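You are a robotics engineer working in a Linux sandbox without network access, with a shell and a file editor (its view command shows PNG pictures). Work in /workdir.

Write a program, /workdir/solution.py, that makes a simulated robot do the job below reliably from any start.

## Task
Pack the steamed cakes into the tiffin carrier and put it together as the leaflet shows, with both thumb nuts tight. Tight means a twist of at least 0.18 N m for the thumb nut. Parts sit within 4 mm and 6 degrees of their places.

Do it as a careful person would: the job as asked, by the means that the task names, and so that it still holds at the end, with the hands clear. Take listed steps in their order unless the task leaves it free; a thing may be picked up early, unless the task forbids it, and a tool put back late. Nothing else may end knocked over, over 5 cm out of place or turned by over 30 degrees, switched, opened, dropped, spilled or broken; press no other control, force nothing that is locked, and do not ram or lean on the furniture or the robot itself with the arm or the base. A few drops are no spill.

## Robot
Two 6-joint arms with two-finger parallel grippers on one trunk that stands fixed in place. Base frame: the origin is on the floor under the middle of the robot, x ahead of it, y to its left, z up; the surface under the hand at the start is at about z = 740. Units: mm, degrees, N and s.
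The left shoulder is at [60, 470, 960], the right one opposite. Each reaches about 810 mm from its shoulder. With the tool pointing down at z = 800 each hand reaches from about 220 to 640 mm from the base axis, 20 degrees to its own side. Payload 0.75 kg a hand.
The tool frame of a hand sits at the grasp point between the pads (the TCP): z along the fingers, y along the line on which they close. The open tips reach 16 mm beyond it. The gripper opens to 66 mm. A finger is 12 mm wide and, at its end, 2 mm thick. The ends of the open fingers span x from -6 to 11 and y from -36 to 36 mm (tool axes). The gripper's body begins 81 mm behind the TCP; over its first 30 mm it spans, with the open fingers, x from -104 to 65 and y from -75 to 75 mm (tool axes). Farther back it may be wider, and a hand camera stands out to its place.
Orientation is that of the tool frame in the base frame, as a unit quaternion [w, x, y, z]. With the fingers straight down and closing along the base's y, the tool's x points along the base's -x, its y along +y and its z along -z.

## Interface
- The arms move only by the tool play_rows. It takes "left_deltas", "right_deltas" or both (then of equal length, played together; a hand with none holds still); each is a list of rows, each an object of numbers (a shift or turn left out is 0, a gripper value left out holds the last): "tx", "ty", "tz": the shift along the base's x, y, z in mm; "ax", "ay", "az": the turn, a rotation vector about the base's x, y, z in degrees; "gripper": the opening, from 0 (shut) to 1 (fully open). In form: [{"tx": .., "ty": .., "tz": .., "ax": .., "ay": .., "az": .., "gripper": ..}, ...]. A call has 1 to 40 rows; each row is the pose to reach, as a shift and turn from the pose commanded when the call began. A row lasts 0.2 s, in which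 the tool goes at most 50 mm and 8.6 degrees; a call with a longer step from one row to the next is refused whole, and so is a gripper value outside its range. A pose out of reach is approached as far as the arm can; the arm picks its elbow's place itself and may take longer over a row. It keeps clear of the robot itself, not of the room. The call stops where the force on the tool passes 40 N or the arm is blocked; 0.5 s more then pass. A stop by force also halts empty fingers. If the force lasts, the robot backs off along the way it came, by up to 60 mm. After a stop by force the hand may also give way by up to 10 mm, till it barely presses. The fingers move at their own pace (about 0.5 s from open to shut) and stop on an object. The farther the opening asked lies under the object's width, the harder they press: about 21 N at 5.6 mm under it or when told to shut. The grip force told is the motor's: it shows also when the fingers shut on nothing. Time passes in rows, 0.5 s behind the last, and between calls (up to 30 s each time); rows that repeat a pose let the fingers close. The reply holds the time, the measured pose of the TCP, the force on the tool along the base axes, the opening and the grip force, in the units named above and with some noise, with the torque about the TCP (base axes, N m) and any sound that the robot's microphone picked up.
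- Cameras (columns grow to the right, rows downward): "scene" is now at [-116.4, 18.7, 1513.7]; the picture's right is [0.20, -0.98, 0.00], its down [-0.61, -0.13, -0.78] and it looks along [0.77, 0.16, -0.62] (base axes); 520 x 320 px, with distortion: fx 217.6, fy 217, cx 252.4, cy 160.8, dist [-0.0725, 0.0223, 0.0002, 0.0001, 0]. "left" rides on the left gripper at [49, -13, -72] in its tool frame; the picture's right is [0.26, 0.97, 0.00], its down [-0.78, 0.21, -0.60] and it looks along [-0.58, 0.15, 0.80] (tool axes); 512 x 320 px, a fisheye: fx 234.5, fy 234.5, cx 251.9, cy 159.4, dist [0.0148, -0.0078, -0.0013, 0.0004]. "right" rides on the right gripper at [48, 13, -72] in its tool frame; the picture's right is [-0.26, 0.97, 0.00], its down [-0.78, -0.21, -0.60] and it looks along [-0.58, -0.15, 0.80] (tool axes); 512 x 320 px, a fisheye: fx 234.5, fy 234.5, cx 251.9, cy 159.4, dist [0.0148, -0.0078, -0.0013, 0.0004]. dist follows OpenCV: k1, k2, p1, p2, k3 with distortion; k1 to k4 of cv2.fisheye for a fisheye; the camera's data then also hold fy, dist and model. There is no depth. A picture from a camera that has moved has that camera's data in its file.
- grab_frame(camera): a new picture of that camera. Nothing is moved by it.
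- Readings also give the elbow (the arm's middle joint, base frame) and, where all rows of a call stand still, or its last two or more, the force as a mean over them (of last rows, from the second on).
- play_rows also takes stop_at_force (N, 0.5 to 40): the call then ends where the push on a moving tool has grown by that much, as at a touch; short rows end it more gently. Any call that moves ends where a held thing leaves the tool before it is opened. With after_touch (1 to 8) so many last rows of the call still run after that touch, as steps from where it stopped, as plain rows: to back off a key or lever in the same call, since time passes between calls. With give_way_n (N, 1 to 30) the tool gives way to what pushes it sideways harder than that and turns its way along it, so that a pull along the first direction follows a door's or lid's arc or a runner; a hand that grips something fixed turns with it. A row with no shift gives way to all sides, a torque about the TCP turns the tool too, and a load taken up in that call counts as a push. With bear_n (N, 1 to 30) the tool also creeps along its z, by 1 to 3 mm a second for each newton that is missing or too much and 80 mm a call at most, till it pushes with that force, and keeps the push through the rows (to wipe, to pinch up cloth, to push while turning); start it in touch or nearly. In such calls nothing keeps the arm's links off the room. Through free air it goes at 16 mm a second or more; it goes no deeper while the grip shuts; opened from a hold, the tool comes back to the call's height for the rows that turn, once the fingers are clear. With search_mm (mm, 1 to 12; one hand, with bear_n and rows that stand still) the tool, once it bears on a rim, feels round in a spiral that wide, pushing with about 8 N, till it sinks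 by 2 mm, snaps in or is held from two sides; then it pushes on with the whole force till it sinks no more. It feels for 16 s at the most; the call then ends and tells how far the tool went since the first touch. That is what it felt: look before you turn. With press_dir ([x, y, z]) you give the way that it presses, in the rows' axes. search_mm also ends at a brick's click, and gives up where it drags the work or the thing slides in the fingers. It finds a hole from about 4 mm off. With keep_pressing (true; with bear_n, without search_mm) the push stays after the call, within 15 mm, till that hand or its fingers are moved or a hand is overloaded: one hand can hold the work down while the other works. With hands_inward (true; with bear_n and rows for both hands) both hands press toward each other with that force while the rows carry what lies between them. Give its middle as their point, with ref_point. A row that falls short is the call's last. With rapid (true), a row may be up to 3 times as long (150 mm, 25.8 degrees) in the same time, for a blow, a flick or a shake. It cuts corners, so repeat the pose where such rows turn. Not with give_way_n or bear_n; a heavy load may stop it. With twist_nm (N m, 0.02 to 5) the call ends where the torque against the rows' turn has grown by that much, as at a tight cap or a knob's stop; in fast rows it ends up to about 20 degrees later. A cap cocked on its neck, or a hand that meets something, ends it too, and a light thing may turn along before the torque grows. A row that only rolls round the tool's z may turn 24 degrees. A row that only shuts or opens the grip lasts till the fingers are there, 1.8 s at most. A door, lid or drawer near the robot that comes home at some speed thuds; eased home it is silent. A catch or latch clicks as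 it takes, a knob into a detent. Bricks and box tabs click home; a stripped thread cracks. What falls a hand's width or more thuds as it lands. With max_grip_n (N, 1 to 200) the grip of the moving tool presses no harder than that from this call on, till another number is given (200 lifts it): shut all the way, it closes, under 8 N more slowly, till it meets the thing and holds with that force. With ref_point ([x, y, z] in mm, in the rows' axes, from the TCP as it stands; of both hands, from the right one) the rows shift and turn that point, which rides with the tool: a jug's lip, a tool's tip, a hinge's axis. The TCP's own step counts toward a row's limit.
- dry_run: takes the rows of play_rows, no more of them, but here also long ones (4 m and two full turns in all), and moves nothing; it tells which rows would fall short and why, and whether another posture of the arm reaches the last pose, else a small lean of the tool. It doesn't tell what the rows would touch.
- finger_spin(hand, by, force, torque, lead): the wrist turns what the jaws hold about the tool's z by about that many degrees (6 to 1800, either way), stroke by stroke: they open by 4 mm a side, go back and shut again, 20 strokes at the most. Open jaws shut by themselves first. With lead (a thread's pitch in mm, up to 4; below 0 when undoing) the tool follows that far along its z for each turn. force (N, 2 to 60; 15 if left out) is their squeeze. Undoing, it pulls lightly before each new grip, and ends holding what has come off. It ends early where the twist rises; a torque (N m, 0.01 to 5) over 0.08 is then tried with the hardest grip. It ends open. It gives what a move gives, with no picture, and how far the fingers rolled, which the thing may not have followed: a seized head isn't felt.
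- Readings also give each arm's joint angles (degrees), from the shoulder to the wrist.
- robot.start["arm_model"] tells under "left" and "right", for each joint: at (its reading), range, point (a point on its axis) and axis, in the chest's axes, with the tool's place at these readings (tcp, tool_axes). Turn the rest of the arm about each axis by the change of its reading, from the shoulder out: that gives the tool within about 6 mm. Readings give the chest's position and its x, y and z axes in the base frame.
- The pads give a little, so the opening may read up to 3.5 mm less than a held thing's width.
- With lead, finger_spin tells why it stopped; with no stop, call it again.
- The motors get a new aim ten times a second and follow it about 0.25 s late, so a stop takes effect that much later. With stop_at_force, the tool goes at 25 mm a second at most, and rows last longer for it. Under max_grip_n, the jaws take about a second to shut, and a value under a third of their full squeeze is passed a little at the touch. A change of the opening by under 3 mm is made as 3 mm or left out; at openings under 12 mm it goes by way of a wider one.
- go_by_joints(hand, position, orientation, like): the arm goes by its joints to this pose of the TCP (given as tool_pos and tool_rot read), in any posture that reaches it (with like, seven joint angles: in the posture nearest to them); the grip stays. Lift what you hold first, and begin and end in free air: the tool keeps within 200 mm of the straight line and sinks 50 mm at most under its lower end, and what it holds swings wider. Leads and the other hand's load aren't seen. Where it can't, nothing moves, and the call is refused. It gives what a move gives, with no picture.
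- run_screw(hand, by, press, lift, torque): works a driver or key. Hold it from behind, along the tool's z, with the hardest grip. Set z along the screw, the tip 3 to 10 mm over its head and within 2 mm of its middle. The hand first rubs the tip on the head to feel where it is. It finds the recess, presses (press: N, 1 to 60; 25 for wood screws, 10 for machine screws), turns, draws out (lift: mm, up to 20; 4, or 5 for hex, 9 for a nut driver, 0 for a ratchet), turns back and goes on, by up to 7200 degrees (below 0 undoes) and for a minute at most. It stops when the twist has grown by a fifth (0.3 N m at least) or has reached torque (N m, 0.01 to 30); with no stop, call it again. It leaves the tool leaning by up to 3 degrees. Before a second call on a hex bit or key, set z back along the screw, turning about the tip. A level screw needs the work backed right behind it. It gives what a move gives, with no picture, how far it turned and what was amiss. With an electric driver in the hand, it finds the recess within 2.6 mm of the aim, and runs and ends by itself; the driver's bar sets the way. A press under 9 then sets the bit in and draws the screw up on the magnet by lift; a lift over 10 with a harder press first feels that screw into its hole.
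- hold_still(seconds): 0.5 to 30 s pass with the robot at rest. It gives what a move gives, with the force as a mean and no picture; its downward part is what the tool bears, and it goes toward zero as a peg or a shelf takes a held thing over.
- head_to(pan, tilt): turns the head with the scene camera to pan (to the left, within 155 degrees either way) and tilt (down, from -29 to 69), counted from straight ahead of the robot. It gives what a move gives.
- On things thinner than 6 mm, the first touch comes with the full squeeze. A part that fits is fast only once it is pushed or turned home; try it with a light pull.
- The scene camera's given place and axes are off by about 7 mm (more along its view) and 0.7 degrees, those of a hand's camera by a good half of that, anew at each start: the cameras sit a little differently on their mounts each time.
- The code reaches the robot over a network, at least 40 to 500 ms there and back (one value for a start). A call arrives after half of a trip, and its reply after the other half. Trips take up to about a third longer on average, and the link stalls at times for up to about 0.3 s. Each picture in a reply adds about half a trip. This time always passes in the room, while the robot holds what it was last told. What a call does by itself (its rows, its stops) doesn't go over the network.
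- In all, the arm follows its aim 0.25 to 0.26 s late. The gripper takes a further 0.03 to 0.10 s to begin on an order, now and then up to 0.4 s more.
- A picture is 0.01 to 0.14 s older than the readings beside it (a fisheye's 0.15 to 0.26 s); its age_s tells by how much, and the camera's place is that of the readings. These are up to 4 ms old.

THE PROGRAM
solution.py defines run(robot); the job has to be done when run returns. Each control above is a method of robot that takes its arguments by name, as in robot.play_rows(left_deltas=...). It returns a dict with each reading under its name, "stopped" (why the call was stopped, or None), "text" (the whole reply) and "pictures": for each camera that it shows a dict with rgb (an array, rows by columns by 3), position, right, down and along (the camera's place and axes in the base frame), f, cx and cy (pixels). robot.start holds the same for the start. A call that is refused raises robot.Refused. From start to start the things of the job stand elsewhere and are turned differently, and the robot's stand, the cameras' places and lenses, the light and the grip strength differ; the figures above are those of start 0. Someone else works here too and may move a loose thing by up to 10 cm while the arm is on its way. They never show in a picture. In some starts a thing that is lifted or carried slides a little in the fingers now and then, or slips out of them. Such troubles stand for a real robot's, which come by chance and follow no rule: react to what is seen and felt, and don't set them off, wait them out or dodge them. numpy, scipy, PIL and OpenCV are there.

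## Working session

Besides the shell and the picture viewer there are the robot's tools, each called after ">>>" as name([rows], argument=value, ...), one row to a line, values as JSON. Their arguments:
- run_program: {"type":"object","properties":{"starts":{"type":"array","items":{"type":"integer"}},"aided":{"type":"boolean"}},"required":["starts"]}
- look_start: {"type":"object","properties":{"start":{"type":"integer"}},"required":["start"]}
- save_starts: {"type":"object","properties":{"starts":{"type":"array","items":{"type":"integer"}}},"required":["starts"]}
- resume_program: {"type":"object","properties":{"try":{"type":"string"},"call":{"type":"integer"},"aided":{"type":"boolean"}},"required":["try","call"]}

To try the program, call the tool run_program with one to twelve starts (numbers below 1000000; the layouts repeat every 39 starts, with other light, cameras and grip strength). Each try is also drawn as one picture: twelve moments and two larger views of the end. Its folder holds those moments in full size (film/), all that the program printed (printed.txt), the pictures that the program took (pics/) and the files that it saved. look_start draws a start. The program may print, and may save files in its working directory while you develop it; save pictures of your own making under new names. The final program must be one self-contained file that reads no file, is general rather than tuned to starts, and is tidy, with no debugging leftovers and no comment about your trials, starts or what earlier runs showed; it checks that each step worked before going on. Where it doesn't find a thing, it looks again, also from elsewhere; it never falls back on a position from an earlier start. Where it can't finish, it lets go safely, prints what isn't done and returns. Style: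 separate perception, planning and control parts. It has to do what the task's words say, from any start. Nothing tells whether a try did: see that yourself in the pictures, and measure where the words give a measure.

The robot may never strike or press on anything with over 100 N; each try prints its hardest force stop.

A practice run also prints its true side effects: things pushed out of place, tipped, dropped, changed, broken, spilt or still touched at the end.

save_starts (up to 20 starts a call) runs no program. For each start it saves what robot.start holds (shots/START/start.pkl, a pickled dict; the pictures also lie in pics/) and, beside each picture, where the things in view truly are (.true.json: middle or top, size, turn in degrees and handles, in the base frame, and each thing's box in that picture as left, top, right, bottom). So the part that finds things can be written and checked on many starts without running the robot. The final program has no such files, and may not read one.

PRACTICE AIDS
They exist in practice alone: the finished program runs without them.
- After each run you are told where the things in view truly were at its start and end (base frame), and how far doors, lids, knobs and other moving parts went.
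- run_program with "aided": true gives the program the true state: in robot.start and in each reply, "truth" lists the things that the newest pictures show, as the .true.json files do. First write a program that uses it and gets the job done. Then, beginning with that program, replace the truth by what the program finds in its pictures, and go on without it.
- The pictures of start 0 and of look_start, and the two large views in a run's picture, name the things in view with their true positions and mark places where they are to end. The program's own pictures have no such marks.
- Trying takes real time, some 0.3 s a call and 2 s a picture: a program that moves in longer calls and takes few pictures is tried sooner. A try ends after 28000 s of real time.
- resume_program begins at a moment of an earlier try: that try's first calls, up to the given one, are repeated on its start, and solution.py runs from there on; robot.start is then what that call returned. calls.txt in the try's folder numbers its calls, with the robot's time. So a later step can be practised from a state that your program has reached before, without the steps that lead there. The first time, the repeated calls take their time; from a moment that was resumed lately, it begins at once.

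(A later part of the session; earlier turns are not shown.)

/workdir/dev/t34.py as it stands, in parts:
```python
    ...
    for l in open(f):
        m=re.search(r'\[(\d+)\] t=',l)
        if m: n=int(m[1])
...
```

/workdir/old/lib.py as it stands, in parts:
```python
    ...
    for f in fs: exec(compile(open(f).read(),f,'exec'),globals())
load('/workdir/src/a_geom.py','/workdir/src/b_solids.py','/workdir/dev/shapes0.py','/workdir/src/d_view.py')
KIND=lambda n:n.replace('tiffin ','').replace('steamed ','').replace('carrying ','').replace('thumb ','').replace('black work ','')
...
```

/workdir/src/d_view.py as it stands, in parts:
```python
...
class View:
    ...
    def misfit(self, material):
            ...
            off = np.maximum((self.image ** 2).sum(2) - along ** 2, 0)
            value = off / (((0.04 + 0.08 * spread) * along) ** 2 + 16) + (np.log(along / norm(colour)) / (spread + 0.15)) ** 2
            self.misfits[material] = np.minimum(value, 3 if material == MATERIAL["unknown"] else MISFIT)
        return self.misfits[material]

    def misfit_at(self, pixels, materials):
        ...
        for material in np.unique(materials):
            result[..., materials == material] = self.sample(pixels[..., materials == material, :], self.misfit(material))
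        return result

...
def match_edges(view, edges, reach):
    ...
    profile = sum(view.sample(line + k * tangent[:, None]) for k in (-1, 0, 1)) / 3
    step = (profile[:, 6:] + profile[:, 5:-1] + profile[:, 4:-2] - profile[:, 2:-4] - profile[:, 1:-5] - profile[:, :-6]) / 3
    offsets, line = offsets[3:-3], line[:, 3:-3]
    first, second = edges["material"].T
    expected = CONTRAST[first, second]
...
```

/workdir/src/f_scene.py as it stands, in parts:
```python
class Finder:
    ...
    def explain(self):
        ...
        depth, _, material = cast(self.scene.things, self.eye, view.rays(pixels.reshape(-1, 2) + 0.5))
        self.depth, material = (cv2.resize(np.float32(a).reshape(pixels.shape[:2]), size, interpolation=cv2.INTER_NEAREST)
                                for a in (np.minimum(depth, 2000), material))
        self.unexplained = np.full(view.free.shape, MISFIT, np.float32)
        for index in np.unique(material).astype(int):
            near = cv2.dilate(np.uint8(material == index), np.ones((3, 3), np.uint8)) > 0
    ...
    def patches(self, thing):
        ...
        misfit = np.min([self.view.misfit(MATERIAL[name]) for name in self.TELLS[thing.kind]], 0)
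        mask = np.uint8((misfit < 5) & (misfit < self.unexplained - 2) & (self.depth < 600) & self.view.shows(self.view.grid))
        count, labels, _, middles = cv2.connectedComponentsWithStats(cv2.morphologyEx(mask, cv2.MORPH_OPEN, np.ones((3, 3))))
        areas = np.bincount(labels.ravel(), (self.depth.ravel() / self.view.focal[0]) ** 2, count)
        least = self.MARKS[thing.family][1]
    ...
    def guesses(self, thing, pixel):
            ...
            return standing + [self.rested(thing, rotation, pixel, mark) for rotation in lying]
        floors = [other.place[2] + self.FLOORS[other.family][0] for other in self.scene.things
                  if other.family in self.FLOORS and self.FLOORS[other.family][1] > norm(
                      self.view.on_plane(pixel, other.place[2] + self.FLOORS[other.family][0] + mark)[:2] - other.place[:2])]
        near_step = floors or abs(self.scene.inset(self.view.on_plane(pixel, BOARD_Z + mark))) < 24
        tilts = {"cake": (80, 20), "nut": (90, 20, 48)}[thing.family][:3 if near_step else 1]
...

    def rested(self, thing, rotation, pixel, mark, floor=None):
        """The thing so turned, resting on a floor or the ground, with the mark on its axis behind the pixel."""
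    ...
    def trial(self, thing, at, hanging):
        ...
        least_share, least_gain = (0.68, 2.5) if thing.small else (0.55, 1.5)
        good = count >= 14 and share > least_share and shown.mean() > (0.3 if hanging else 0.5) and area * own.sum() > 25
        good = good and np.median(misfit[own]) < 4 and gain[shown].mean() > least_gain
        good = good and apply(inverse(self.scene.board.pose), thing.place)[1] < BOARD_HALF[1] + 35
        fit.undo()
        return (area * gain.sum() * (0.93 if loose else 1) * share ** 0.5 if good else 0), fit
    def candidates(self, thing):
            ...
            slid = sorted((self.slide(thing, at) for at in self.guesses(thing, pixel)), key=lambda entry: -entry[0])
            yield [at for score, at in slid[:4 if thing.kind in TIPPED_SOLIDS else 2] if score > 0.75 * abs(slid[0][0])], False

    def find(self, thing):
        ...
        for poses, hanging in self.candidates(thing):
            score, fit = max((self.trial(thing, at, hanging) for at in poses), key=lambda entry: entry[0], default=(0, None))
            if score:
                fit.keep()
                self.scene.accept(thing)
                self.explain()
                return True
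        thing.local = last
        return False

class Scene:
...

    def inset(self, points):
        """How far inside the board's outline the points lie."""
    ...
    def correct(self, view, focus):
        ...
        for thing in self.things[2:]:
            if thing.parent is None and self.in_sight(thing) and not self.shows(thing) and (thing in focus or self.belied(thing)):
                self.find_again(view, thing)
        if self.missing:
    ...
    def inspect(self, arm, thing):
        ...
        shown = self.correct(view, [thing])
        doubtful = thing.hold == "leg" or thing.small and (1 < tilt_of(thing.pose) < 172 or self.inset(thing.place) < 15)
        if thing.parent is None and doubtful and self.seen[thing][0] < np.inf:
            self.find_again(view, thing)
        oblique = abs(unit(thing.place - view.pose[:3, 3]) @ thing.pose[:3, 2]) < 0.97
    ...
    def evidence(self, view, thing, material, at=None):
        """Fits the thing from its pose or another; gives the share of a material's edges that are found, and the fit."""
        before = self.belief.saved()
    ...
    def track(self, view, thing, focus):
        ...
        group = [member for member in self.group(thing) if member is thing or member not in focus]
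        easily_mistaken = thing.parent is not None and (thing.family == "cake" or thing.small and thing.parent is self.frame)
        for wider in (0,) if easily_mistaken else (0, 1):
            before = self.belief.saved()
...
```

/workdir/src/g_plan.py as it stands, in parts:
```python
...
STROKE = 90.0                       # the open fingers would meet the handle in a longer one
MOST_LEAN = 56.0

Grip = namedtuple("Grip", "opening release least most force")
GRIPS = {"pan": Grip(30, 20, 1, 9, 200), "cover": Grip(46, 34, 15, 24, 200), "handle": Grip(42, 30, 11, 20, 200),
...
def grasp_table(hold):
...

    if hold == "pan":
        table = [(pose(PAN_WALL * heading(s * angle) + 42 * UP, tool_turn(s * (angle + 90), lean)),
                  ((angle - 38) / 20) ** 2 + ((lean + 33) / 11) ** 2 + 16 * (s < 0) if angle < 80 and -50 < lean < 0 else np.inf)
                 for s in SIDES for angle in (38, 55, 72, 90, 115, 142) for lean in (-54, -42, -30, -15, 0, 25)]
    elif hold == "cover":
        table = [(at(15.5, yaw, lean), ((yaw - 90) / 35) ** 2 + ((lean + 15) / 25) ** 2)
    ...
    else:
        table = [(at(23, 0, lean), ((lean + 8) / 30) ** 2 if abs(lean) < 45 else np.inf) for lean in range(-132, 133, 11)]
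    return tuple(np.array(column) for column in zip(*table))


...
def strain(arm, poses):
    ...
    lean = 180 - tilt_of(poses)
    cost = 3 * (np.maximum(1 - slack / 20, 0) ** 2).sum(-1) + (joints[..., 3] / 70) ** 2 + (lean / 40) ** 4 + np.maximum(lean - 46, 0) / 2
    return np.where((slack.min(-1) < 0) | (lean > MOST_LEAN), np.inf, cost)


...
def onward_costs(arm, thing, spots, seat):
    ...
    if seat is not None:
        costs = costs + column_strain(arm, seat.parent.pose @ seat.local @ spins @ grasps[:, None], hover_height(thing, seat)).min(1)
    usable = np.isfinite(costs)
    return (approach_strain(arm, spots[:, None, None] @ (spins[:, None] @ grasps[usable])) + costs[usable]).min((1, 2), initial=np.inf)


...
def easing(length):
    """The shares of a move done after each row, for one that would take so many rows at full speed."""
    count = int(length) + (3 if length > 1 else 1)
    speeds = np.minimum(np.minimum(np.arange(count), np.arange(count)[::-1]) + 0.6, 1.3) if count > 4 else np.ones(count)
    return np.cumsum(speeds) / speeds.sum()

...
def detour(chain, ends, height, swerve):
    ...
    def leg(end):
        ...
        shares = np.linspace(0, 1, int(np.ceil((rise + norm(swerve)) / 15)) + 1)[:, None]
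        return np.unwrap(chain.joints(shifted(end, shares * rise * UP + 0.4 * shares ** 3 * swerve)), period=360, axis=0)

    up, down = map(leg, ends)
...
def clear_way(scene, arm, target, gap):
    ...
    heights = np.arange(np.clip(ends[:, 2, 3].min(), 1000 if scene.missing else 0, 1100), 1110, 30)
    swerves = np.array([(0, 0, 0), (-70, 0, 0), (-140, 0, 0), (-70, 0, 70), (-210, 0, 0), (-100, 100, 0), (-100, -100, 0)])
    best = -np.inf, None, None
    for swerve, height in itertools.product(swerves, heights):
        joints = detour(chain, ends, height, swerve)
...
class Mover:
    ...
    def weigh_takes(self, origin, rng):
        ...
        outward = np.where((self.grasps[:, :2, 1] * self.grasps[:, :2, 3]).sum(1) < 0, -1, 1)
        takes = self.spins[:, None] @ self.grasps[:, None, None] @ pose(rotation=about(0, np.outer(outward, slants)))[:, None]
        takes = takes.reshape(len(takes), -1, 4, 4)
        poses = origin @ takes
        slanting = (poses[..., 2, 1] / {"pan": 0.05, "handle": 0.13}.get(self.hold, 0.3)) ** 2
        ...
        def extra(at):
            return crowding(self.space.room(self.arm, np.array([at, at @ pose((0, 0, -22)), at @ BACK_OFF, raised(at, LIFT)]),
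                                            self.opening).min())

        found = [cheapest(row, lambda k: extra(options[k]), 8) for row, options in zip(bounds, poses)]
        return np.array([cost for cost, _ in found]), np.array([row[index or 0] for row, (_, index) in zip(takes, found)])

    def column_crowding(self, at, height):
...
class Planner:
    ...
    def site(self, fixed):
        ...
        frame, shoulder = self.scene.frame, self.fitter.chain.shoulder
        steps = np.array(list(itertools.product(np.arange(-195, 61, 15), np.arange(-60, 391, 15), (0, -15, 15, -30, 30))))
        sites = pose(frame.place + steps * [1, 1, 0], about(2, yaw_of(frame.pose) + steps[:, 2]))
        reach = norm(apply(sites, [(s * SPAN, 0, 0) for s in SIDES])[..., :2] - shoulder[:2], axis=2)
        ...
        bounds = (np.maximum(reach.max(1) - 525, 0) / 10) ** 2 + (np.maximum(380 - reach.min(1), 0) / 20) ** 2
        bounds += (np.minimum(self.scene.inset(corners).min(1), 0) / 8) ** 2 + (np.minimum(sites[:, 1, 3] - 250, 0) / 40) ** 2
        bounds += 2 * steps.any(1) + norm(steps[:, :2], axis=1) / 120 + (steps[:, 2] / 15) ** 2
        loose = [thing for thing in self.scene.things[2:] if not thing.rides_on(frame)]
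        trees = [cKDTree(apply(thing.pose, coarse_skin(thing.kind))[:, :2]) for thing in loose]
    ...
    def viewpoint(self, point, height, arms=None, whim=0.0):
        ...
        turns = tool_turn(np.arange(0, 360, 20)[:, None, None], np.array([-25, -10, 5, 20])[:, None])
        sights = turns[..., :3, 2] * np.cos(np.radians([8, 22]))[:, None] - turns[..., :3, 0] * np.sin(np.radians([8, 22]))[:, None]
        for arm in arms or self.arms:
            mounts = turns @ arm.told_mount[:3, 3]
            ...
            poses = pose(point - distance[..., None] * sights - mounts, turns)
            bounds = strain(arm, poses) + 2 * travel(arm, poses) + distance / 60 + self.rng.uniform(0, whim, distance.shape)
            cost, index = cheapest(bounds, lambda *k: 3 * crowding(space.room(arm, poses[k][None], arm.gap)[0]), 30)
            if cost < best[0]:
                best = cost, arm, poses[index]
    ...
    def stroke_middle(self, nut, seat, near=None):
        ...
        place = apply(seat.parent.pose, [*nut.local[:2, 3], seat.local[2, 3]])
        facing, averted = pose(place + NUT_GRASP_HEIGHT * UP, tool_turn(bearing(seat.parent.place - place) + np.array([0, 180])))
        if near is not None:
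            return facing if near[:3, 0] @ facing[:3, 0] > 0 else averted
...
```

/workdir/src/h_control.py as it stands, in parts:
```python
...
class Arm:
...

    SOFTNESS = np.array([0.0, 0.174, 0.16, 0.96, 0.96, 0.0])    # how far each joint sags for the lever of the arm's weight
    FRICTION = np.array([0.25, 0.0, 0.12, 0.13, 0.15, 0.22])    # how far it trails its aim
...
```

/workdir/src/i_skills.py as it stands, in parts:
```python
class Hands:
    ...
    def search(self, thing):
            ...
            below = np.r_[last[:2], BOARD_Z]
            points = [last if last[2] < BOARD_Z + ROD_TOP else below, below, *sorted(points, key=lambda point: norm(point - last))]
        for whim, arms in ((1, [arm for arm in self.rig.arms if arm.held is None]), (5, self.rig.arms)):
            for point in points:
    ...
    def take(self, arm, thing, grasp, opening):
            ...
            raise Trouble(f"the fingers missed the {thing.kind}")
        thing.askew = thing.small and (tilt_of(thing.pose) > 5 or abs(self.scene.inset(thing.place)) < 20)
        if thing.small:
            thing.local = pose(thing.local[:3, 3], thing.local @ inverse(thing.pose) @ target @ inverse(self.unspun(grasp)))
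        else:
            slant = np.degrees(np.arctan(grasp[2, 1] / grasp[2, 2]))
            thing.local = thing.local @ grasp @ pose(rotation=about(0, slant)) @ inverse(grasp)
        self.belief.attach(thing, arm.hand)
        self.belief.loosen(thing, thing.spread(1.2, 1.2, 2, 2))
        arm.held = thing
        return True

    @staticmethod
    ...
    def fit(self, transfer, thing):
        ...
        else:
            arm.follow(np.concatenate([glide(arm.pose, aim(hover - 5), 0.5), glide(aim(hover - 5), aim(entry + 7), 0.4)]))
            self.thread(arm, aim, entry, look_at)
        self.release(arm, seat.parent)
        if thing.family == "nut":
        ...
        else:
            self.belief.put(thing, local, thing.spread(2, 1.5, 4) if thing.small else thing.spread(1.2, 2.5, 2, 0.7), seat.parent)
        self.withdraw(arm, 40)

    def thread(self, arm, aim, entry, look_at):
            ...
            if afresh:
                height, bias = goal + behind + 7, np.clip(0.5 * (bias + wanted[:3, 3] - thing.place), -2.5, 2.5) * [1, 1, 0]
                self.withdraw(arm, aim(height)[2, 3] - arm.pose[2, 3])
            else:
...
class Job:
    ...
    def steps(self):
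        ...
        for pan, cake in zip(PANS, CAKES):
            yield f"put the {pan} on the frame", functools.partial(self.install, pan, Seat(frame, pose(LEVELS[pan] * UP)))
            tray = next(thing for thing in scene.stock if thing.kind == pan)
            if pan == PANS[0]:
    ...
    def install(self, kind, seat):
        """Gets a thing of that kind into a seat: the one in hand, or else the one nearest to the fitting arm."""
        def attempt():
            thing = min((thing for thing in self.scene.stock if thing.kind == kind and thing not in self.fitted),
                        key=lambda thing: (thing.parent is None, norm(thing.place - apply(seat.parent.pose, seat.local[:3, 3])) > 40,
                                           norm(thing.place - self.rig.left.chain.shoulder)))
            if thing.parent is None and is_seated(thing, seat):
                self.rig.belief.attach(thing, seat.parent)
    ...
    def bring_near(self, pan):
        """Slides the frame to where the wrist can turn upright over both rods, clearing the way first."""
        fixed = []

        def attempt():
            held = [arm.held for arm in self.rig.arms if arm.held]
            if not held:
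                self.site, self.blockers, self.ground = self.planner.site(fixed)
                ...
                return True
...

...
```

```bash
cd /workdir; rm -rf old/src_v12; cp -r src old/src_v12; python3 - <<'E'
import sys; sys.path.insert(0,'/tmp')
from sub import sub
sub('src/d_view.py',[
('''            value = off / (((0.04 + 0.08 * spread) * along) ** 2 + 16) + (np.log(along / norm(colour)) / (spread + 0.15)) ** 2
            self.misfits[material] = np.minimum(value, 3 if material == MATERIAL["unknown"] else MISFIT)
''','''            hue = off / (((0.04 + 0.08 * spread) * along) ** 2 + 16)
            shade = (np.log(along / norm(colour)) / (spread + 0.15)) ** 2
            self.misfits[material] = np.minimum(hue + shade, 3 if material == MATERIAL["unknown"] else MISFIT)
'''),
('''            result[..., materials == material] = self.sample(pixels[..., materials == material, :], self.misfit(material))
''','''            these = materials == material
            result[..., these] = self.sample(pixels[..., these, :], self.misfit(material))
'''),
('''    step = (profile[:, 6:] + profile[:, 5:-1] + profile[:, 4:-2] - profile[:, 2:-4] - profile[:, 1:-5] - profile[:, :-6]) / 3
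''','''    step = (profile[:, 6:] + profile[:, 5:-1] + profile[:, 4:-2]
            - profile[:, 2:-4] - profile[:, 1:-5] - profile[:, :-6]) / 3
'''),
])
sub('src/f_scene.py',[
('''        self.depth, material = (cv2.resize(np.float32(a).reshape(pixels.shape[:2]), size, interpolation=cv2.INTER_NEAREST)
                                for a in (np.minimum(depth, 2000), material))
''','''        self.depth, material = (
            cv2.resize(np.float32(values).reshape(pixels.shape[:2]), size, interpolation=cv2.INTER_NEAREST)
            for values in (np.minimum(depth, 2000), material))
'''),
('''        mask = np.uint8((misfit < 5) & (misfit < self.unexplained - 2) & (self.depth < 600) & self.view.shows(self.view.grid))
        count, labels, _, middles = cv2.connectedComponentsWithStats(cv2.morphologyEx(mask, cv2.MORPH_OPEN, np.ones((3, 3))))
''','''        mask = (misfit < 5) & (misfit < self.unexplained - 2) & (self.depth < 600) & self.view.shows(self.view.grid)
        mask = cv2.morphologyEx(np.uint8(mask), cv2.MORPH_OPEN, np.ones((3, 3)))
        count, labels, _, middles = cv2.connectedComponentsWithStats(mask)
'''),
('''        floors = [other.place[2] + self.FLOORS[other.family][0] for other in self.scene.things
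                  if other.family in self.FLOORS and self.FLOORS[other.family][1] > norm(
                      self.view.on_plane(pixel, other.place[2] + self.FLOORS[other.family][0] + mark)[:2] - other.place[:2])]
''','''        floors = list(self.floors(pixel, mark))
'''),
('''    def rested(self, thing, rotation''','''    def floors(self, pixel, mark):
        """The heights of the parts on which a small thing behind that pixel could lie."""
        for other in self.scene.things:
            if other.family in self.FLOORS:
                height, radius = self.FLOORS[other.family]
                floor = other.place[2] + height
                if norm(self.view.on_plane(pixel, floor + mark)[:2] - other.place[:2]) < radius:
                    yield floor

    def rested(self, thing, rotation'''),
('''        good = count >= 14 and share > least_share and shown.mean() > (0.3 if hanging else 0.5) and area * own.sum() > 25
        good = good and np.median(misfit[own]) < 4 and gain[shown].mean() > least_gain
        good = good and apply(inverse(self.scene.board.pose), thing.place)[1] < BOARD_HALF[1] + 35
''','''        good = (count >= 14 and share > least_share and shown.mean() > (0.3 if hanging else 0.5)
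                and area * own.sum() > 25 and np.median(misfit[own]) < 4 and gain[shown].mean() > least_gain
                and apply(inverse(self.scene.board.pose), thing.place)[1] < BOARD_HALF[1] + 35)
'''),
('''            yield [at for score, at in slid[:4 if thing.kind in TIPPED_SOLIDS else 2] if score > 0.75 * abs(slid[0][0])], False
''','''            best = slid[:4 if thing.kind in TIPPED_SOLIDS else 2]
            yield [at for score, at in best if score > 0.75 * abs(best[0][0])], False
'''),
('''            score, fit = max((self.trial(thing, at, hanging) for at in poses), key=lambda entry: entry[0], default=(0, None))
''','''            trials = (self.trial(thing, at, hanging) for at in poses)
            score, fit = max(trials, key=lambda entry: entry[0], default=(0, None))
'''),
('''            if thing.parent is None and self.in_sight(thing) and not self.shows(thing) and (thing in focus or self.belied(thing)):
''','''            absent = thing.parent is None and self.in_sight(thing) and not self.shows(thing)
            if absent and (thing in focus or self.belied(thing)):
'''),
('''        doubtful = thing.hold == "leg" or thing.small and (1 < tilt_of(thing.pose) < 172 or self.inset(thing.place) < 15)
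        if thing.parent is None and doubtful and self.seen[thing][0] < np.inf:
''','''        unsteady = thing.small and (1 < tilt_of(thing.pose) < 172 or self.inset(thing.place) < 15)
        if thing.parent is None and (unsteady or thing.hold == "leg") and self.seen[thing][0] < np.inf:
'''),
('''        """Fits the thing from its pose or another; gives the share of a material's edges that are found, and the fit."""''',
 '''        """Fits the thing from its pose or another; gives the share of a material's edges that show, and the fit."""'''),
('''        easily_mistaken = thing.parent is not None and (thing.family == "cake" or thing.small and thing.parent is self.frame)
''','''        easily_mistaken = thing.parent is self.frame if thing.family == "nut" else thing.small and thing.parent
'''),
])
sub('src/g_plan.py',[
('''    if hold == "pan":
        table = [(pose(PAN_WALL * heading(s * angle) + 42 * UP, tool_turn(s * (angle + 90), lean)),
                  ((angle - 38) / 20) ** 2 + ((lean + 33) / 11) ** 2 + 16 * (s < 0) if angle < 80 and -50 < lean < 0 else np.inf)
                 for s in SIDES for angle in (38, 55, 72, 90, 115, 142) for lean in (-54, -42, -30, -15, 0, 25)]
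''','''    def on_wall(side, angle, lean):
        grasp = pose(PAN_WALL * heading(side * angle) + 42 * UP, tool_turn(side * (angle + 90), lean))
        cost = ((angle - 38) / 20) ** 2 + ((lean + 33) / 11) ** 2 + 16 * (side < 0)
        return grasp, cost if angle < 80 and -50 < lean < 0 else np.inf

    if hold == "pan":
        table = [on_wall(side, angle, lean)
                 for side in SIDES for angle in (38, 55, 72, 90, 115, 142) for lean in (-54, -42, -30, -15, 0, 25)]
'''),
('''        table = [(at(23, 0, lean), ((lean + 8) / 30) ** 2 if abs(lean) < 45 else np.inf) for lean in range(-132, 133, 11)]
''','''        table = [(at(23, 0, lean), ((lean + 8) / 30) ** 2 if abs(lean) < 45 else np.inf)
                 for lean in range(-132, 133, 11)]
'''),
('''    cost = 3 * (np.maximum(1 - slack / 20, 0) ** 2).sum(-1) + (joints[..., 3] / 70) ** 2 + (lean / 40) ** 4 + np.maximum(lean - 46, 0) / 2
''','''    cost = 3 * (np.maximum(1 - slack / 20, 0) ** 2).sum(-1) + (joints[..., 3] / 70) ** 2
    cost = cost + (lean / 40) ** 4 + np.maximum(lean - 46, 0) / 2
'''),
('''        costs = costs + column_strain(arm, seat.parent.pose @ seat.local @ spins @ grasps[:, None], hover_height(thing, seat)).min(1)
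    usable = np.isfinite(costs)
    return (approach_strain(arm, spots[:, None, None] @ (spins[:, None] @ grasps[usable])) + costs[usable]).min((1, 2), initial=np.inf)
''','''        seated = seat.parent.pose @ seat.local @ spins @ grasps[:, None]
        costs = costs + column_strain(arm, seated, hover_height(thing, seat)).min(1)
    usable = np.isfinite(costs)
    takes = spots[:, None, None] @ (spins[:, None] @ grasps[usable])
    return (approach_strain(arm, takes) + costs[usable]).min((1, 2), initial=np.inf)
'''),
('''    count = int(length) + (3 if length > 1 else 1)
    speeds = np.minimum(np.minimum(np.arange(count), np.arange(count)[::-1]) + 0.6, 1.3) if count > 4 else np.ones(count)
''','''    rows = np.arange(int(length) + (3 if length > 1 else 1))
    speeds = np.minimum(np.minimum(rows, rows[::-1]) + 0.6, 1.3) if len(rows) > 4 else np.ones(len(rows))
'''),
('''        return np.unwrap(chain.joints(shifted(end, shares * rise * UP + 0.4 * shares ** 3 * swerve)), period=360, axis=0)
''','''        poses = shifted(end, shares * rise * UP + 0.4 * shares ** 3 * swerve)
        return np.unwrap(chain.joints(poses), period=360, axis=0)
'''),
('''    swerves = np.array([(0, 0, 0), (-70, 0, 0), (-140, 0, 0), (-70, 0, 70), (-210, 0, 0), (-100, 100, 0), (-100, -100, 0)])
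''',''),
('itertools.product(swerves, heights)','itertools.product(SWERVES, heights)'),
('''MOST_LEAN = 56.0
''','''MOST_LEAN = 56.0
SWERVES = np.array([(0, 0, 0), (-70, 0, 0), (-140, 0, 0), (-70, 0, 70), (-210, 0, 0), (-100, 100, 0), (-100, -100, 0)])
'''),
('''        takes = self.spins[:, None] @ self.grasps[:, None, None] @ pose(rotation=about(0, np.outer(outward, slants)))[:, None]
        takes = takes.reshape(len(takes), -1, 4, 4)
''','''        slanted = pose(rotation=about(0, np.outer(outward, slants)))
        takes = (self.spins[:, None] @ self.grasps[:, None, None] @ slanted[:, None]).reshape(len(slanted), -1, 4, 4)
'''),
('''            return crowding(self.space.room(self.arm, np.array([at, at @ pose((0, 0, -22)), at @ BACK_OFF, raised(at, LIFT)]),
                                            self.opening).min())
''','''            passed = np.array([at, at @ pose((0, 0, -22)), at @ BACK_OFF, raised(at, LIFT)])
            return crowding(self.space.room(self.arm, passed, self.opening).min())
'''),
('''        found = [cheapest(row, lambda k: extra(options[k]), 8) for row, options in zip(bounds, poses)]
        return np.array([cost for cost, _ in found]), np.array([row[index or 0] for row, (_, index) in zip(takes, found)])
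''','''        costs, indices = zip(*(cheapest(own, lambda k: extra(options[k]), 8) for own, options in zip(bounds, poses)))
        return np.array(costs), np.array([options[index or 0] for options, index in zip(takes, indices)])
'''),
('''        steps = np.array(list(itertools.product(np.arange(-195, 61, 15), np.arange(-60, 391, 15), (0, -15, 15, -30, 30))))
''','''        steps = np.array(list(itertools.product(range(-195, 61, 15), range(-60, 391, 15), (0, -15, 15, -30, 30))))
'''),
('''        bounds += (np.minimum(self.scene.inset(corners).min(1), 0) / 8) ** 2 + (np.minimum(sites[:, 1, 3] - 250, 0) / 40) ** 2
''','''        bounds += (np.minimum(self.scene.inset(corners).min(1), 0) / 8) ** 2
        bounds += (np.minimum(sites[:, 1, 3] - 250, 0) / 40) ** 2
'''),
('''        sights = turns[..., :3, 2] * np.cos(np.radians([8, 22]))[:, None] - turns[..., :3, 0] * np.sin(np.radians([8, 22]))[:, None]
''','''        sights = (turns @ about(1, np.array([-8, -22])))[..., 2]
'''),
('''            bounds = strain(arm, poses) + 2 * travel(arm, poses) + distance / 60 + self.rng.uniform(0, whim, distance.shape)
''','''            bounds = strain(arm, poses) + 2 * travel(arm, poses) + distance / 60
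            bounds += self.rng.uniform(0, whim, bounds.shape)
'''),
('''        facing, averted = pose(place + NUT_GRASP_HEIGHT * UP, tool_turn(bearing(seat.parent.place - place) + np.array([0, 180])))
''','''        yaws = bearing(seat.parent.place - place) + np.array([0, 180])
        facing, averted = pose(place + NUT_GRASP_HEIGHT * UP, tool_turn(yaws))
'''),
])
sub('src/h_control.py',[("# how far each joint sags for the lever of the arm's weight","# how far each joint sags under the arm's weight")])
sub('src/i_skills.py',[
('''            points = [last if last[2] < BOARD_Z + ROD_TOP else below, below, *sorted(points, key=lambda point: norm(point - last))]
''','''            points = sorted(points, key=lambda point: norm(point - last))
            points = [last if last[2] < BOARD_Z + ROD_TOP else below, below, *points]
'''),
('''        thing.askew = thing.small and (tilt_of(thing.pose) > 5 or abs(self.scene.inset(thing.place)) < 20)
        if thing.small:
            thing.local = pose(thing.local[:3, 3], thing.local @ inverse(thing.pose) @ target @ inverse(self.unspun(grasp)))
        else:
            slant = np.degrees(np.arctan(grasp[2, 1] / grasp[2, 2]))
            thing.local = thing.local @ grasp @ pose(rotation=about(0, slant)) @ inverse(grasp)
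        self.belief.attach(thing, arm.hand)
        self.belief.loosen(thing, thing.spread(1.2, 1.2, 2, 2))
        arm.held = thing
        return True
''','''        self.take_over(arm, thing, grasp, target)
        return True

    def take_over(self, arm, thing, grasp, target):
        """Notes that the thing now rides in the hand, lined up with the fingers."""
        thing.askew = thing.small and (tilt_of(thing.pose) > 5 or abs(self.scene.inset(thing.place)) < 20)
        if thing.small:
            lined_up = thing.local @ inverse(thing.pose) @ target @ inverse(self.unspun(grasp))
            thing.local = pose(thing.local[:3, 3], lined_up)
        else:
            slant = np.degrees(np.arctan(grasp[2, 1] / grasp[2, 2]))
            thing.local = thing.local @ grasp @ pose(rotation=about(0, slant)) @ inverse(grasp)
        self.belief.attach(thing, arm.hand)
        self.belief.loosen(thing, thing.spread(1.2, 1.2, 2, 2))
        arm.held = thing
'''),
('''            arm.follow(np.concatenate([glide(arm.pose, aim(hover - 5), 0.5), glide(aim(hover - 5), aim(entry + 7), 0.4)]))
''','''            arm.follow(np.concatenate([glide(arm.pose, aim(hover - 5), 0.5),
                                       glide(aim(hover - 5), aim(entry + 7), 0.4)]))
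'''),
('''            self.belief.put(thing, local, thing.spread(2, 1.5, 4) if thing.small else thing.spread(1.2, 2.5, 2, 0.7), seat.parent)
''','''            spread = thing.spread(2, 1.5, 4) if thing.small else thing.spread(1.2, 2.5, 2, 0.7)
            self.belief.put(thing, local, spread, seat.parent)
'''),
('''                height, bias = goal + behind + 7, np.clip(0.5 * (bias + wanted[:3, 3] - thing.place), -2.5, 2.5) * [1, 1, 0]
''','''                height = goal + behind + 7
                bias = np.clip(0.5 * (bias + wanted[:3, 3] - thing.place), -2.5, 2.5) * [1, 1, 0]
'''),
('''            yield f"put the {pan} on the frame", functools.partial(self.install, pan, Seat(frame, pose(LEVELS[pan] * UP)))
''','''            seat = Seat(frame, pose(LEVELS[pan] * UP))
            yield f"put the {pan} on the frame", functools.partial(self.install, pan, seat)
'''),
('''        def attempt():
            thing = min((thing for thing in self.scene.stock if thing.kind == kind and thing not in self.fitted),
                        key=lambda thing: (thing.parent is None, norm(thing.place - apply(seat.parent.pose, seat.local[:3, 3])) > 40,
                                           norm(thing.place - self.rig.left.chain.shoulder)))
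''','''        def rank(thing):
            away = norm(thing.place - apply(seat.parent.pose, seat.local[:3, 3])) > 40
            return thing.parent is None, away, norm(thing.place - self.rig.left.chain.shoulder)

        def attempt():
            spare = [thing for thing in self.scene.stock if thing.kind == kind and thing not in self.fitted]
            thing = min(spare, key=rank)
'''),
('''        fixed = []

        def attempt():
            held = [arm.held for arm in self.rig.arms if arm.held]
            if not held:
                self.site, self.blockers, self.ground = self.planner.site(fixed)
            if norm(step_between(self.scene.frame.pose, self.site)) < 1:
                return True
            for thing in held or self.blockers:
                if not held and self.planner.transfer(thing, keep_out=self.ground) is None:
                    fixed.append(thing)
                else:
                    self.advance(thing, keep_out=self.ground)
                return False
            self.hands.haul(pan, self.site)
            fixed.clear()
            return False
''','''        fixed, plan = [], None

        def attempt():
            nonlocal plan
            held = next((arm.held for arm in self.rig.arms if arm.held), None)
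            if held is None or plan is None:
                plan = self.planner.site(fixed)
            site, blockers, ground = plan
            if held:
                self.advance(held, keep_out=ground)
            elif norm(step_between(self.scene.frame.pose, site)) < 1:
                return True
            elif not blockers:
                self.hands.haul(pan, site)
                fixed.clear()
            elif self.planner.transfer(blockers[0], keep_out=ground):
                self.advance(blockers[0], keep_out=ground)
            else:
                fixed.append(blockers[0])
            return False
'''),
])
E
awk 'length>120{print FILENAME":"FNR": "$0}' src/*.py
cat > dev/eq.py <<'E'
# records what the code asks for in a replay; SRC picks the sources
from rp import *
import replay as _r,lib as _l,io,contextlib; _r.DRAW=_l.DRAW=False
ASK=[]; _c=Rig.call
def c(self,control,**a):
    ASK.append((self.robot.n,[[r.get(k,0) for k in('tx','ty','tz','ax','ay','az','gripper')] for r in a.get('left_deltas') or a.get('right_deltas') or []])); return _c(self,control,**a)
Rig.call=c
job,R=rerun(sys.argv[1],int(sys.argv[2]),0)
worst=[]
for n,rows in ASK:
    if n<len(R.L):
        a=R.L[n][1]; was=[[r.get(k,0) for k in('tx','ty','tz','ax','ay','az','gripper')] for r in a.get('left_deltas') or a.get('right_deltas') or []]
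        worst.append((n+1,np.abs(np.array(rows)-was).max() if len(rows)==len(was) else 99))
print(sys.argv[1],'calls',R.n,'first differences',[(n,round(float(d),2)) for n,d in worst if d>.01][:8])
E
cd dev; (OMP_NUM_THREADS=1 python3 eq.py 031_start251 720 & OMP_NUM_THREADS=1 python3 eq.py 031_start272 800; wait) 2>&1 | cut -c1-250
```

```text
031_start251 calls 715 first differences []
Trying again: the yellow pan is not where it was.
Trying again: the nut is not where it was.
031_start272 calls 800 first differences []
```

```bash
cd /workdir; python3 - <<'E'
import sys; sys.path.insert(0,'/tmp')
from sub import sub
sub('src/f_scene.py',[('''        easily_mistaken = thing.parent is self.frame if thing.family == "nut" else thing.small and thing.parent
''','''        easily_mistaken = thing.parent is self.frame if thing.family == "nut" else thing.small and bool(thing.parent)
''')])
import glob,re
for f in sorted(glob.glob('runs/03[01]_*/log.txt')):
    out=[];n=0
    for l in open(f):
        m=re.search(r'\[(\d+)\] t=',l)
        if m: n=int(m[1])
        if 'BAD' in l:
            B=eval(l.split('BAD ')[1])
            out+=[f"{n}:{x[0]}({x[1]},{x[2]})" for x in B if x[1]>25 and x[2]<.15 and x[0] not in('board','frame')]
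    print(f.split('/')[1][:3],f.split('/')[1][9:],' '.join(out)[:330])
E
```

```text
030 196 
030 200 133:pink pan(49,0.0)
030 203 
030 211 
030 213 2:brown cake(30,0.1) 12:nut(27,0.07) 22:pink pan(243,0.14) 25:pink cake(61,0.11) 39:brown cake(50,0.0) 75:handle(153,0.14) 83:green cake(45,0.11) 126:nut(58,0.03) 130:nut(30,0.0) 153:brown cake(55,0.02) 158:brown cake(53,0.04) 200:green pan(246,0.1) 200:yellow pan(131,0.05) 202:yellow pan(685,0.09) 220:green pan(187,0.13)
030 214 168:nut(35,0.0) 176:nut(35,0.0) 270:nut(46,0.0) 275:nut(51,0.0) 290:nut(29,0.0) 320:nut(32,0.0) 325:nut(33,0.0)
030 217 
030 219 
030 223 
030 225 
030 229 
030 232 
031 236 158:pink cake(120,0.13)
031 237 
031 243 
031 247 
031 251 161:pink pan(30,0.0)
031 254 142:pink pan(43,0.0)
031 257 
031 260 18:pink pan(46,0.0)
031 265 
031 269 
031 270 418:pink pan(40,0.05) 420:pink pan(37,0.03) 424:pink pan(61,0.08)
031 272 6:nut(29,0.0) 69:handle(36,0.08) 148:nut(41,0.0) 150:nut(29,0.0) 159:nut(52,0.0) 164:nut(43,0.0) 169:nut(40,0.07) 197:pink cake(103,0.09) 204:pink cake(27,0.11) 225:nut(34,0.0) 230:nut(28,0.0) 232:nut(33,0.06) 237:nut(34,0.0) 546:pink pan(29,0.1)
```

```bash
cd /workdir; dev/rg.sh 031_start272 0 12; echo; dev/rg.sh 030_start214 0 14; grep -n "FOUND nut" runs/030_start214/log.txt | cut -c1-150
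```

```text
== find the things [0] t=0
 [0] t=0 
 [0] t=0 
 FOUND frame [555.6 86.8 749. ] yaw -90.6 tilt 0.0 true[6 2 0] dyaw -1
 FOUND cover [ 420.7 -128.6 749. ] yaw -90.7 tilt 0.0 true[4 4 0] dyaw -1
 FOUND green cake [ 516.7 -324.4 749. ] yaw 0.0 tilt 0.0 true[2 3 0]
 FOUND brown cake [ 604.2 -325.4 749. ] yaw 0.0 tilt 0.0 true[2 2 0]
 [2] t=12 
 FOUND handle [434.4 86.6 749. ] yaw -89.6 tilt 0.0 true[-3 2 0]
 FOUND nut [356.5 55. 749. ] yaw 0.0 tilt 0.0 true[-3 1 0]
 FOUND nut [604.8 -97.4 761.9] yaw 60.5 tilt 88.9 true[ 252 -148 6] tilt 89/0
 [4] t=24 
 FOUND pink pan [348.1 335.4 749. ] yaw -75.0 tilt 0.0 true[-6 0 0]
 FOUND pink cake [542. 516.8 753.6] yaw 149.0 tilt 17.4 true[-10 -5 8] tilt 17/18
 FOUND green cake [599.8 444.8 749. ] yaw -0.0 tilt 0.0 true[-6 4 0]
 [6] t=34 BAD [('nut', 29, 0.0)]
 FOUND yellow pan [ 573.5 -128.9 749. ] yaw -89.5 tilt 0.0 true[-1 4 0]
 [8] t=40 BAD [('nut', 25, 0.12)]
 [10] t=46 
 [12] t=50 

== find the things [0] t=0
 [0] t=0 
 FOUND frame [541.7 204.7 749. ] yaw -103.2 tilt 0.0 true[-1 1 0] dyaw 1
 FOUND cover [358.2 1.7 749. ] yaw 176.0 tilt 0.0 true[0 0 0]
 FOUND pink pan [364.7 404.4 749. ] yaw -89.6 tilt 0.0 true[-2 1 0]
 FOUND handle [385.8 185.1 749. ] yaw -89.7 tilt 0.0 true[-1 0 0]
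 FOUND pink cake [ 309.6 -188.7 749. ] yaw 0.0 tilt 0.0 true[1 1 0]
 FOUND nut [294.3 110.6 749. ] yaw 0.0 tilt 0.0 true[-1 0 0]
 FOUND nut [515.6 14.2 762.6] yaw 119.5 tilt 87.2 true[214 -93 7] tilt 87/0
 [0] t=0 
 FOUND yellow pan [525.5 -31.3 749. ] yaw -89.5 tilt 0.0 true[0 2 0]
 FOUND green cake [ 433.2 -175. 749. ] yaw 0.0 tilt 0.0 true[1 1 0]
 FOUND brown cake [ 505.1 -217.7 749. ] yaw 0.0 tilt 0.0 true[2 1 0]
 [2] t=13 
 FOUND green pan [585.8 561.3 749. ] yaw -16.1 tilt 0.0 true[-5 4 0]
 FOUND brown cake [439.7 552.7 749. ] yaw 0.0 tilt 0.0 true[-5 3 0]
 [4] t=19 
 FOUND green cake [320.2 542.3 749. ] yaw 0.0 tilt 0.0 true[-6 1 0]
 [6] t=22 BAD [('nut', 13, 0.0)]
 [8] t=27 
 [10] t=31 
 [12] t=34 
 [14] t=37 
8:     FOUND nut [294.3 110.6 749. ] yaw 0.0 tilt 0.0 true[-1  0  0] tilt 0/0
9:     FOUND nut [515.6  14.2 762.6] yaw 119.5 tilt 87.2 true[214 -93   7] tilt 87/0
377:     FOUND nut [590.7 391.3 749. ] yaw 0.0 tilt 0.0 true[-2 -1  0] tilt 0/0
```

```bash
cd /workdir; python3 - <<'E'
import sys; sys.path.insert(0,'/tmp')
from sub import sub
sub('src/f_scene.py',[('''                self.scene.accept(thing)
                self.explain()
''','''                self.scene.accept(thing)
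                if not thing.small:
                    self.scene.forget_within(thing)
                self.explain()
'''),
('''    def inset(self, points):''','''    def forget_within(self, large):
        """Forgets the small things that seemed to lie where a large one stands: they may be parts of it."""
        covered = apply(large.pose, SKINS[large.kind])[:, :2]
        for thing in self.things:
            if thing.small and thing.parent is None and norm(covered - thing.place[:2], axis=1).min() < 6:
                self.forget(thing)

    def inset(self, points):''')])
E
cd dev; (OMP_NUM_THREADS=1 python3 t26.py 031_start272 14 0 | cut -c1-130 > /tmp/a.txt & OMP_NUM_THREADS=1 python3 t26.py 030_start214 14 0 | cut -c1-130 > /tmp/b.txt; wait); cat /tmp/a.txt /tmp/b.txt
```

```text
== find the things
  [0] t=0 look 1.1s 
  [0] t=0 look 3.7s 
     FOUND frame [555.6  86.8 749. ] yaw -90.6 tilt 0.0 true[6 2 0] tilt 0/0 dyaw -1
     FOUND cover [ 420.7 -128.6  749. ] yaw -90.7 tilt 0.0 true[4 4 0] tilt 0/0 dyaw -1
     FOUND green cake [ 516.7 -324.4  749. ] yaw 0.0 tilt 0.0 true[2 3 0] tilt 0/0
     FOUND brown cake [ 604.2 -325.4  749. ] yaw 0.0 tilt 0.0 true[2 2 0] tilt 0/0
  [2] t=12 look 8.7s 
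     FOUND handle [434.4  86.6 749. ] yaw -89.6 tilt 0.0 true[-3  2  0] tilt 0/0 dyaw 0
     FOUND nut [356.5  55.  749. ] yaw 0.0 tilt 0.0 true[-3  1  0] tilt 0/0
     FOUND nut [604.8 -97.4 761.9] yaw 60.5 tilt 88.9 true[ 252 -148    6] tilt 89/0
  [4] t=24 look 5.3s 
     FOUND pink pan [348.1 335.4 749. ] yaw -75.0 tilt 0.0 true[-6  0  0] tilt 0/0 dyaw 0
     FOUND pink cake [542.  516.8 753.6] yaw 149.0 tilt 17.4 true[-10  -5   8] tilt 17/18
     FOUND green cake [599.8 444.8 749. ] yaw -0.0 tilt 0.0 true[-6  4  0] tilt 0/0
  [6] t=34 look 2.5s BAD [('nut', 29, 0.0)]
     FOUND yellow pan [ 573.5 -128.9  749. ] yaw -89.5 tilt 0.0 true[-1  4  0] tilt 0/0 dyaw 0
  [8] t=40 look 1.5s 
     FOUND nut [345.1 177.2 749. ] yaw 0.0 tilt 0.0 true[-3  2  0] tilt 0/0
  [10] t=46 look 0.6s 
  [12] t=50 look 0.3s 
  [14] t=54 look 1.6s 
== find the things
  [0] t=0 look 3.5s 
     FOUND frame [541.7 204.7 749. ] yaw -103.2 tilt 0.0 true[-1  1  0] tilt 0/0 dyaw 1
     FOUND cover [358.2   1.7 749. ] yaw 176.0 tilt 0.0 true[0 0 0] tilt 0/0 dyaw 0
     FOUND pink pan [364.7 404.4 749. ] yaw -89.6 tilt 0.0 true[-2  1  0] tilt 0/0 dyaw 0
     FOUND handle [385.8 185.1 749. ] yaw -89.7 tilt 0.0 true[-1  0  0] tilt 0/0 dyaw 0
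     FOUND pink cake [ 309.6 -188.7  749. ] yaw 0.0 tilt 0.0 true[1 1 0] tilt 0/0
     FOUND nut [294.3 110.6 749. ] yaw 0.0 tilt 0.0 true[-1  0  0] tilt 0/0
     FOUND nut [515.6  14.2 762.6] yaw 119.5 tilt 87.2 true[214 -93   7] tilt 87/0
  [0] t=0 look 1.9s 
     FOUND yellow pan [525.5 -31.3 749. ] yaw -89.5 tilt 0.0 true[0 2 0] tilt 0/0 dyaw 0
     FOUND green cake [ 433.2 -175.   749. ] yaw -0.0 tilt 0.0 true[1 1 0] tilt 0/0
     FOUND brown cake [ 505.1 -217.7  749. ] yaw 0.0 tilt 0.0 true[2 1 0] tilt 0/0
  [2] t=13 look 1.7s 
     FOUND green pan [585.1 562.  749. ] yaw -15.8 tilt 0.0 true[-6  5  0] tilt 0/0 dyaw 0
     FOUND brown cake [439.1 553.1 749. ] yaw 0.0 tilt 0.0 true[-6  3  0] tilt 0/0
     FOUND pink cake [375.8 617.2 749. ] yaw 0.0 tilt 0.0 true[-6 -6  5] tilt 0/17
     FOUND nut [589.1 395.8 749. ] yaw 0.0 tilt 0.0 true[-4  4  0] tilt 0/0
  [4] t=19 look 0.4s 
     FOUND green cake [319.6 542.4 749. ] yaw 0.0 tilt 0.0 true[-6  1  0] tilt 0/0
  [6] t=22 look 0.1s 
  [8] t=27 look 0.1s 
  [10] t=31 look 0.5s frame 58 0.00 true[-3  3  0] tilt 0/0 dyaw 1; BAD [('cover', 105, 0.08), ('yellow pan', 24, 0.0), ('handle',
== put the green pan on the frame
DIVERGED at 12 play_rows grab_frame
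```

```bash
cd /workdir; dev/mk.sh; python3 - <<'E'
import re
L=open('solution.py').read().split('\n')
for i,l in enumerate(L):
    if re.match(r'(def |class |@)',l) and not L[i-1].startswith('@') and not (L[i-1]=='' and L[i-2]==''): print('blank',i+1,l[:50])
    if l.rstrip()!=l: print('trailing',i+1)
    if l=='' and i>2 and L[i-1]=='' and L[i-2]=='': print('three',i+1)
    if l.startswith('# ====') and L[i+2].startswith('# ====') : print(i+1,L[i+1],'| blanks before:',int(L[i-1]=='')+int(L[i-2]==''))
    if re.match(r'[A-Z_]+.* = ',l) and L[i-1]=='' and L[i-2].startswith(' '): print('one blank',i+1)
E
grep -n -i -E "start [0-9]|trial|run [0-9]|debug|todo|earlier" solution.py | head; grep -n "#" solution.py | grep -v "====" | cut -c1-170; head -c 300 src/e_belief.py; head -8 src/c_shapes.py | cut -c1-80
```

```text
16 # Geometry | blanks before: 1
174 # Shapes: the solids that the things and the fingers are made of | blanks before: 2
383 # Perception: pictures, and fitting the shapes to them | blanks before: 0
1233 # Planning: grasps, free space, ways, and where to put things down | blanks before: 2
1712 # Control | blanks before: 1
blank 1716 class Trouble(Exception):
three 1873
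2243 # The job | blanks before: 2
blank 2247 def is_seated(thing, seat):
962:    def trial(self, thing, at, hanging):
992:            trials = (self.trial(thing, at, hanging) for at in poses)
993:            score, fit = max(trials, key=lambda entry: entry[0], default=(0, None))
17:# Geometry
175:# Shapes: the solids that the things and the fingers are made of
295:# Red, green and blue beside a work board of grey 80, and how much the brightness varies.
313:NOMINAL_YAW = -90.0                             # the board's x runs to the robot's right, its y away from it
314:SPAN = 76.0                                     # from the carrier's middle to each rod and lug hole
315:BASE_TOP, ROD_TOP, PLATE = 16.0, 187.0, 4.0     # PLATE: thickness of lugs, cover, feet and pan floors
316:PAN_HEIGHT, PAN_WALL, SEAT = 50.0, 61.4, 27.0   # radius of the wall's middle; offset of the ring seats
318:NUT_HEIGHT, COLLAR = 15.0, 4.0                  # the narrow collar is the lowest part of a nut
320:PANS = ("green pan", "yellow pan", "pink pan")          # from the bottom up, as on the leaflet
321:CAKES = ("green cake", "brown cake", "pink cake")       # two in each of those pans
377:# Tipped over, things catch the light on other faces.
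380:# From as near as the fingers, a cake's notches show and make it slimmer.
384:# Perception: pictures, and fitting the shapes to them
390:BOARD_OUTWARDS = {MATERIAL[name] for name in ("board", "board side", "table")}      # numbered in this order
641:        self.failures, self.rests = 0, []   # how often a move of it went wrong, and where it was parked upright
642:        self.askew = False                  # it may sit crooked in the fingers, and is to be gripped anew
759:    EDGES_PER_PIECE = 60    # the errors along one solid's edges do not average out beyond so many
851:    # By family: the height of what shows best, its least area, and how far off its middle may seem.
854:    FLOORS = {"pan": (PLATE, 48), "cover": (PLATE, 80), "frame": (BASE_TOP, 85)}    # height and radius
1138:        glimpsed = thing.family == "cake" and self.seen[thing][0] < 55     # too little to tell it from wood
1234:# Planning: grasps, free space, ways, and where to put things down
1238:BACK_OFF = pose((0, 0, -45))        # from a grasp to where the hand takes its last look
1241:STROKE = 90.0                       # the open fingers would meet the handle in a longer one
1336:    TRUNK = 200.0, 828.0    # how far ahead and up the robot's own stand keeps its arms off
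1713:# Control
1731:    SOFTNESS = np.array([0.0, 0.174, 0.16, 0.96, 0.96, 0.0])    # how far each joint sags under the arm's weight
1732:    FRICTION = np.array([0.25, 0.0, 0.12, 0.13, 0.15, 0.22])    # how far it trails its aim
1733:    DRAG = np.array([0.0, 0.58, 0.42, 0.0, 0.0, 0.0])           # how much more, as a share of its sag
1734:    DRIFT = np.array([0.8, 0.8, 0.8, 0.15, 0.15, 0.15])         # what the joints' errors do not explain
1746:        self.aim = self.linkage.joints      # where the joints would rest without friction
2075:            if not thing.small:     # a catch swings a large part in the fingers
2154:    SNUG, TIGHT = 0.12, 0.18    # N m
2244:# The job
2432:        except Exception as trouble:    # whatever it is, the hands still have to let go
class Node:
    """Something whose pose is estimated: it rides on a parent, or stands in the room if that is None."""

    solids = ()

    def __init__(self, local, parent=None):
        self.local, self.parent, self.slot = local, parent, None

    @property
    def pose(self):
        return self.
# Red, green and blue beside a work board of grey 80, and how much the brightnes
COLOURS = {
    "unknown": (150, 150, 150, 0.5), "robot": (35, 35, 35, 0.3),
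    "board": (80, 80, 80, 0.1), "board side": (35, 35, 35, 0.4), "table": (156, 
    "wood": (143, 101, 68, 0.15), "wood side": (56, 38, 26, 0.2),
    "knob": (134, 96, 67, 0.1), "knob side": (100, 69, 44, 0.15),
    "steel": (169, 169, 167, 0.2), "steel side": (30, 30, 30, 0.6), "hole": (50,
```

```bash
cd /workdir; python3 - <<'E'
import sys,glob,re; sys.path.insert(0,'/tmp')
from sub import sub
sub('src/f_scene.py',[('    def trial(self, thing, at, hanging):','    def vet(self, thing, at, hanging):'),
('''            trials = (self.trial(thing, at, hanging) for at in poses)
            score, fit = max(trials, key=lambda entry: entry[0], default=(0, None))''','''            vetted = (self.vet(thing, at, hanging) for at in poses)
            score, fit = max(vetted, key=lambda entry: entry[0], default=(0, None))''')])
files=sorted(glob.glob('src/*.py'))
for i,f in enumerate(files):
    s=open(f).read().strip('\n')+'\n'
    s=re.sub(r'(# =+\n)\n(def |class )',r'\1\n\n\2',s)
    open(f,'w').write(('\n\n' if i else '')+s)
E
dev/mk.sh; python3 - <<'E'
import re
L=open('/workdir/solution.py').read().split('\n')
for i,l in enumerate(L):
    if re.match(r'(def |class |@)',l) and not L[i-1].startswith('@') and not (L[i-1]=='' and L[i-2]==''): print('blank',i+1,l[:50])
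    if l=='' and i>2 and L[i-1]=='' and L[i-2]=='': print('three',i+1)
    if len(l)>120: print('long',i+1)
E
python3 -c "import solution; print('ok')"; grep -n "open(\|pickle\|truth\|import " solution.py; cd dev; (OMP_NUM_THREADS=1 python3 eq.py 031_start265 720 & OMP_NUM_THREADS=1 python3 eq.py 031_start257 720; wait) 2>&1 | cut -c1-250; cd ..; rm -rf old/src_v13; cp -r src old/src_v13; cp solution.py old/solution_v13.py
```

```text
ok
6:import contextlib
7:import functools
8:import itertools
9:from collections import namedtuple
11:import cv2
12:import numpy as np
13:from scipy.spatial import ConvexHull, cKDTree
14:from scipy.spatial.transform import Rotation
Trying again: the brown cake does not sit right.
Trying again: the brown cake is not where it was.
031_start257 calls 712 first differences []
Trying again: the left arm was stopped: stopped in row 19 (left hand): the held thing left the tool; the commanded pose is now the measured one.
Trying again: the left arm was stopped: stopped in row 6 (left hand): the held thing left the tool; the commanded pose is now the measured one.
031_start265 calls 716 first differences []
```

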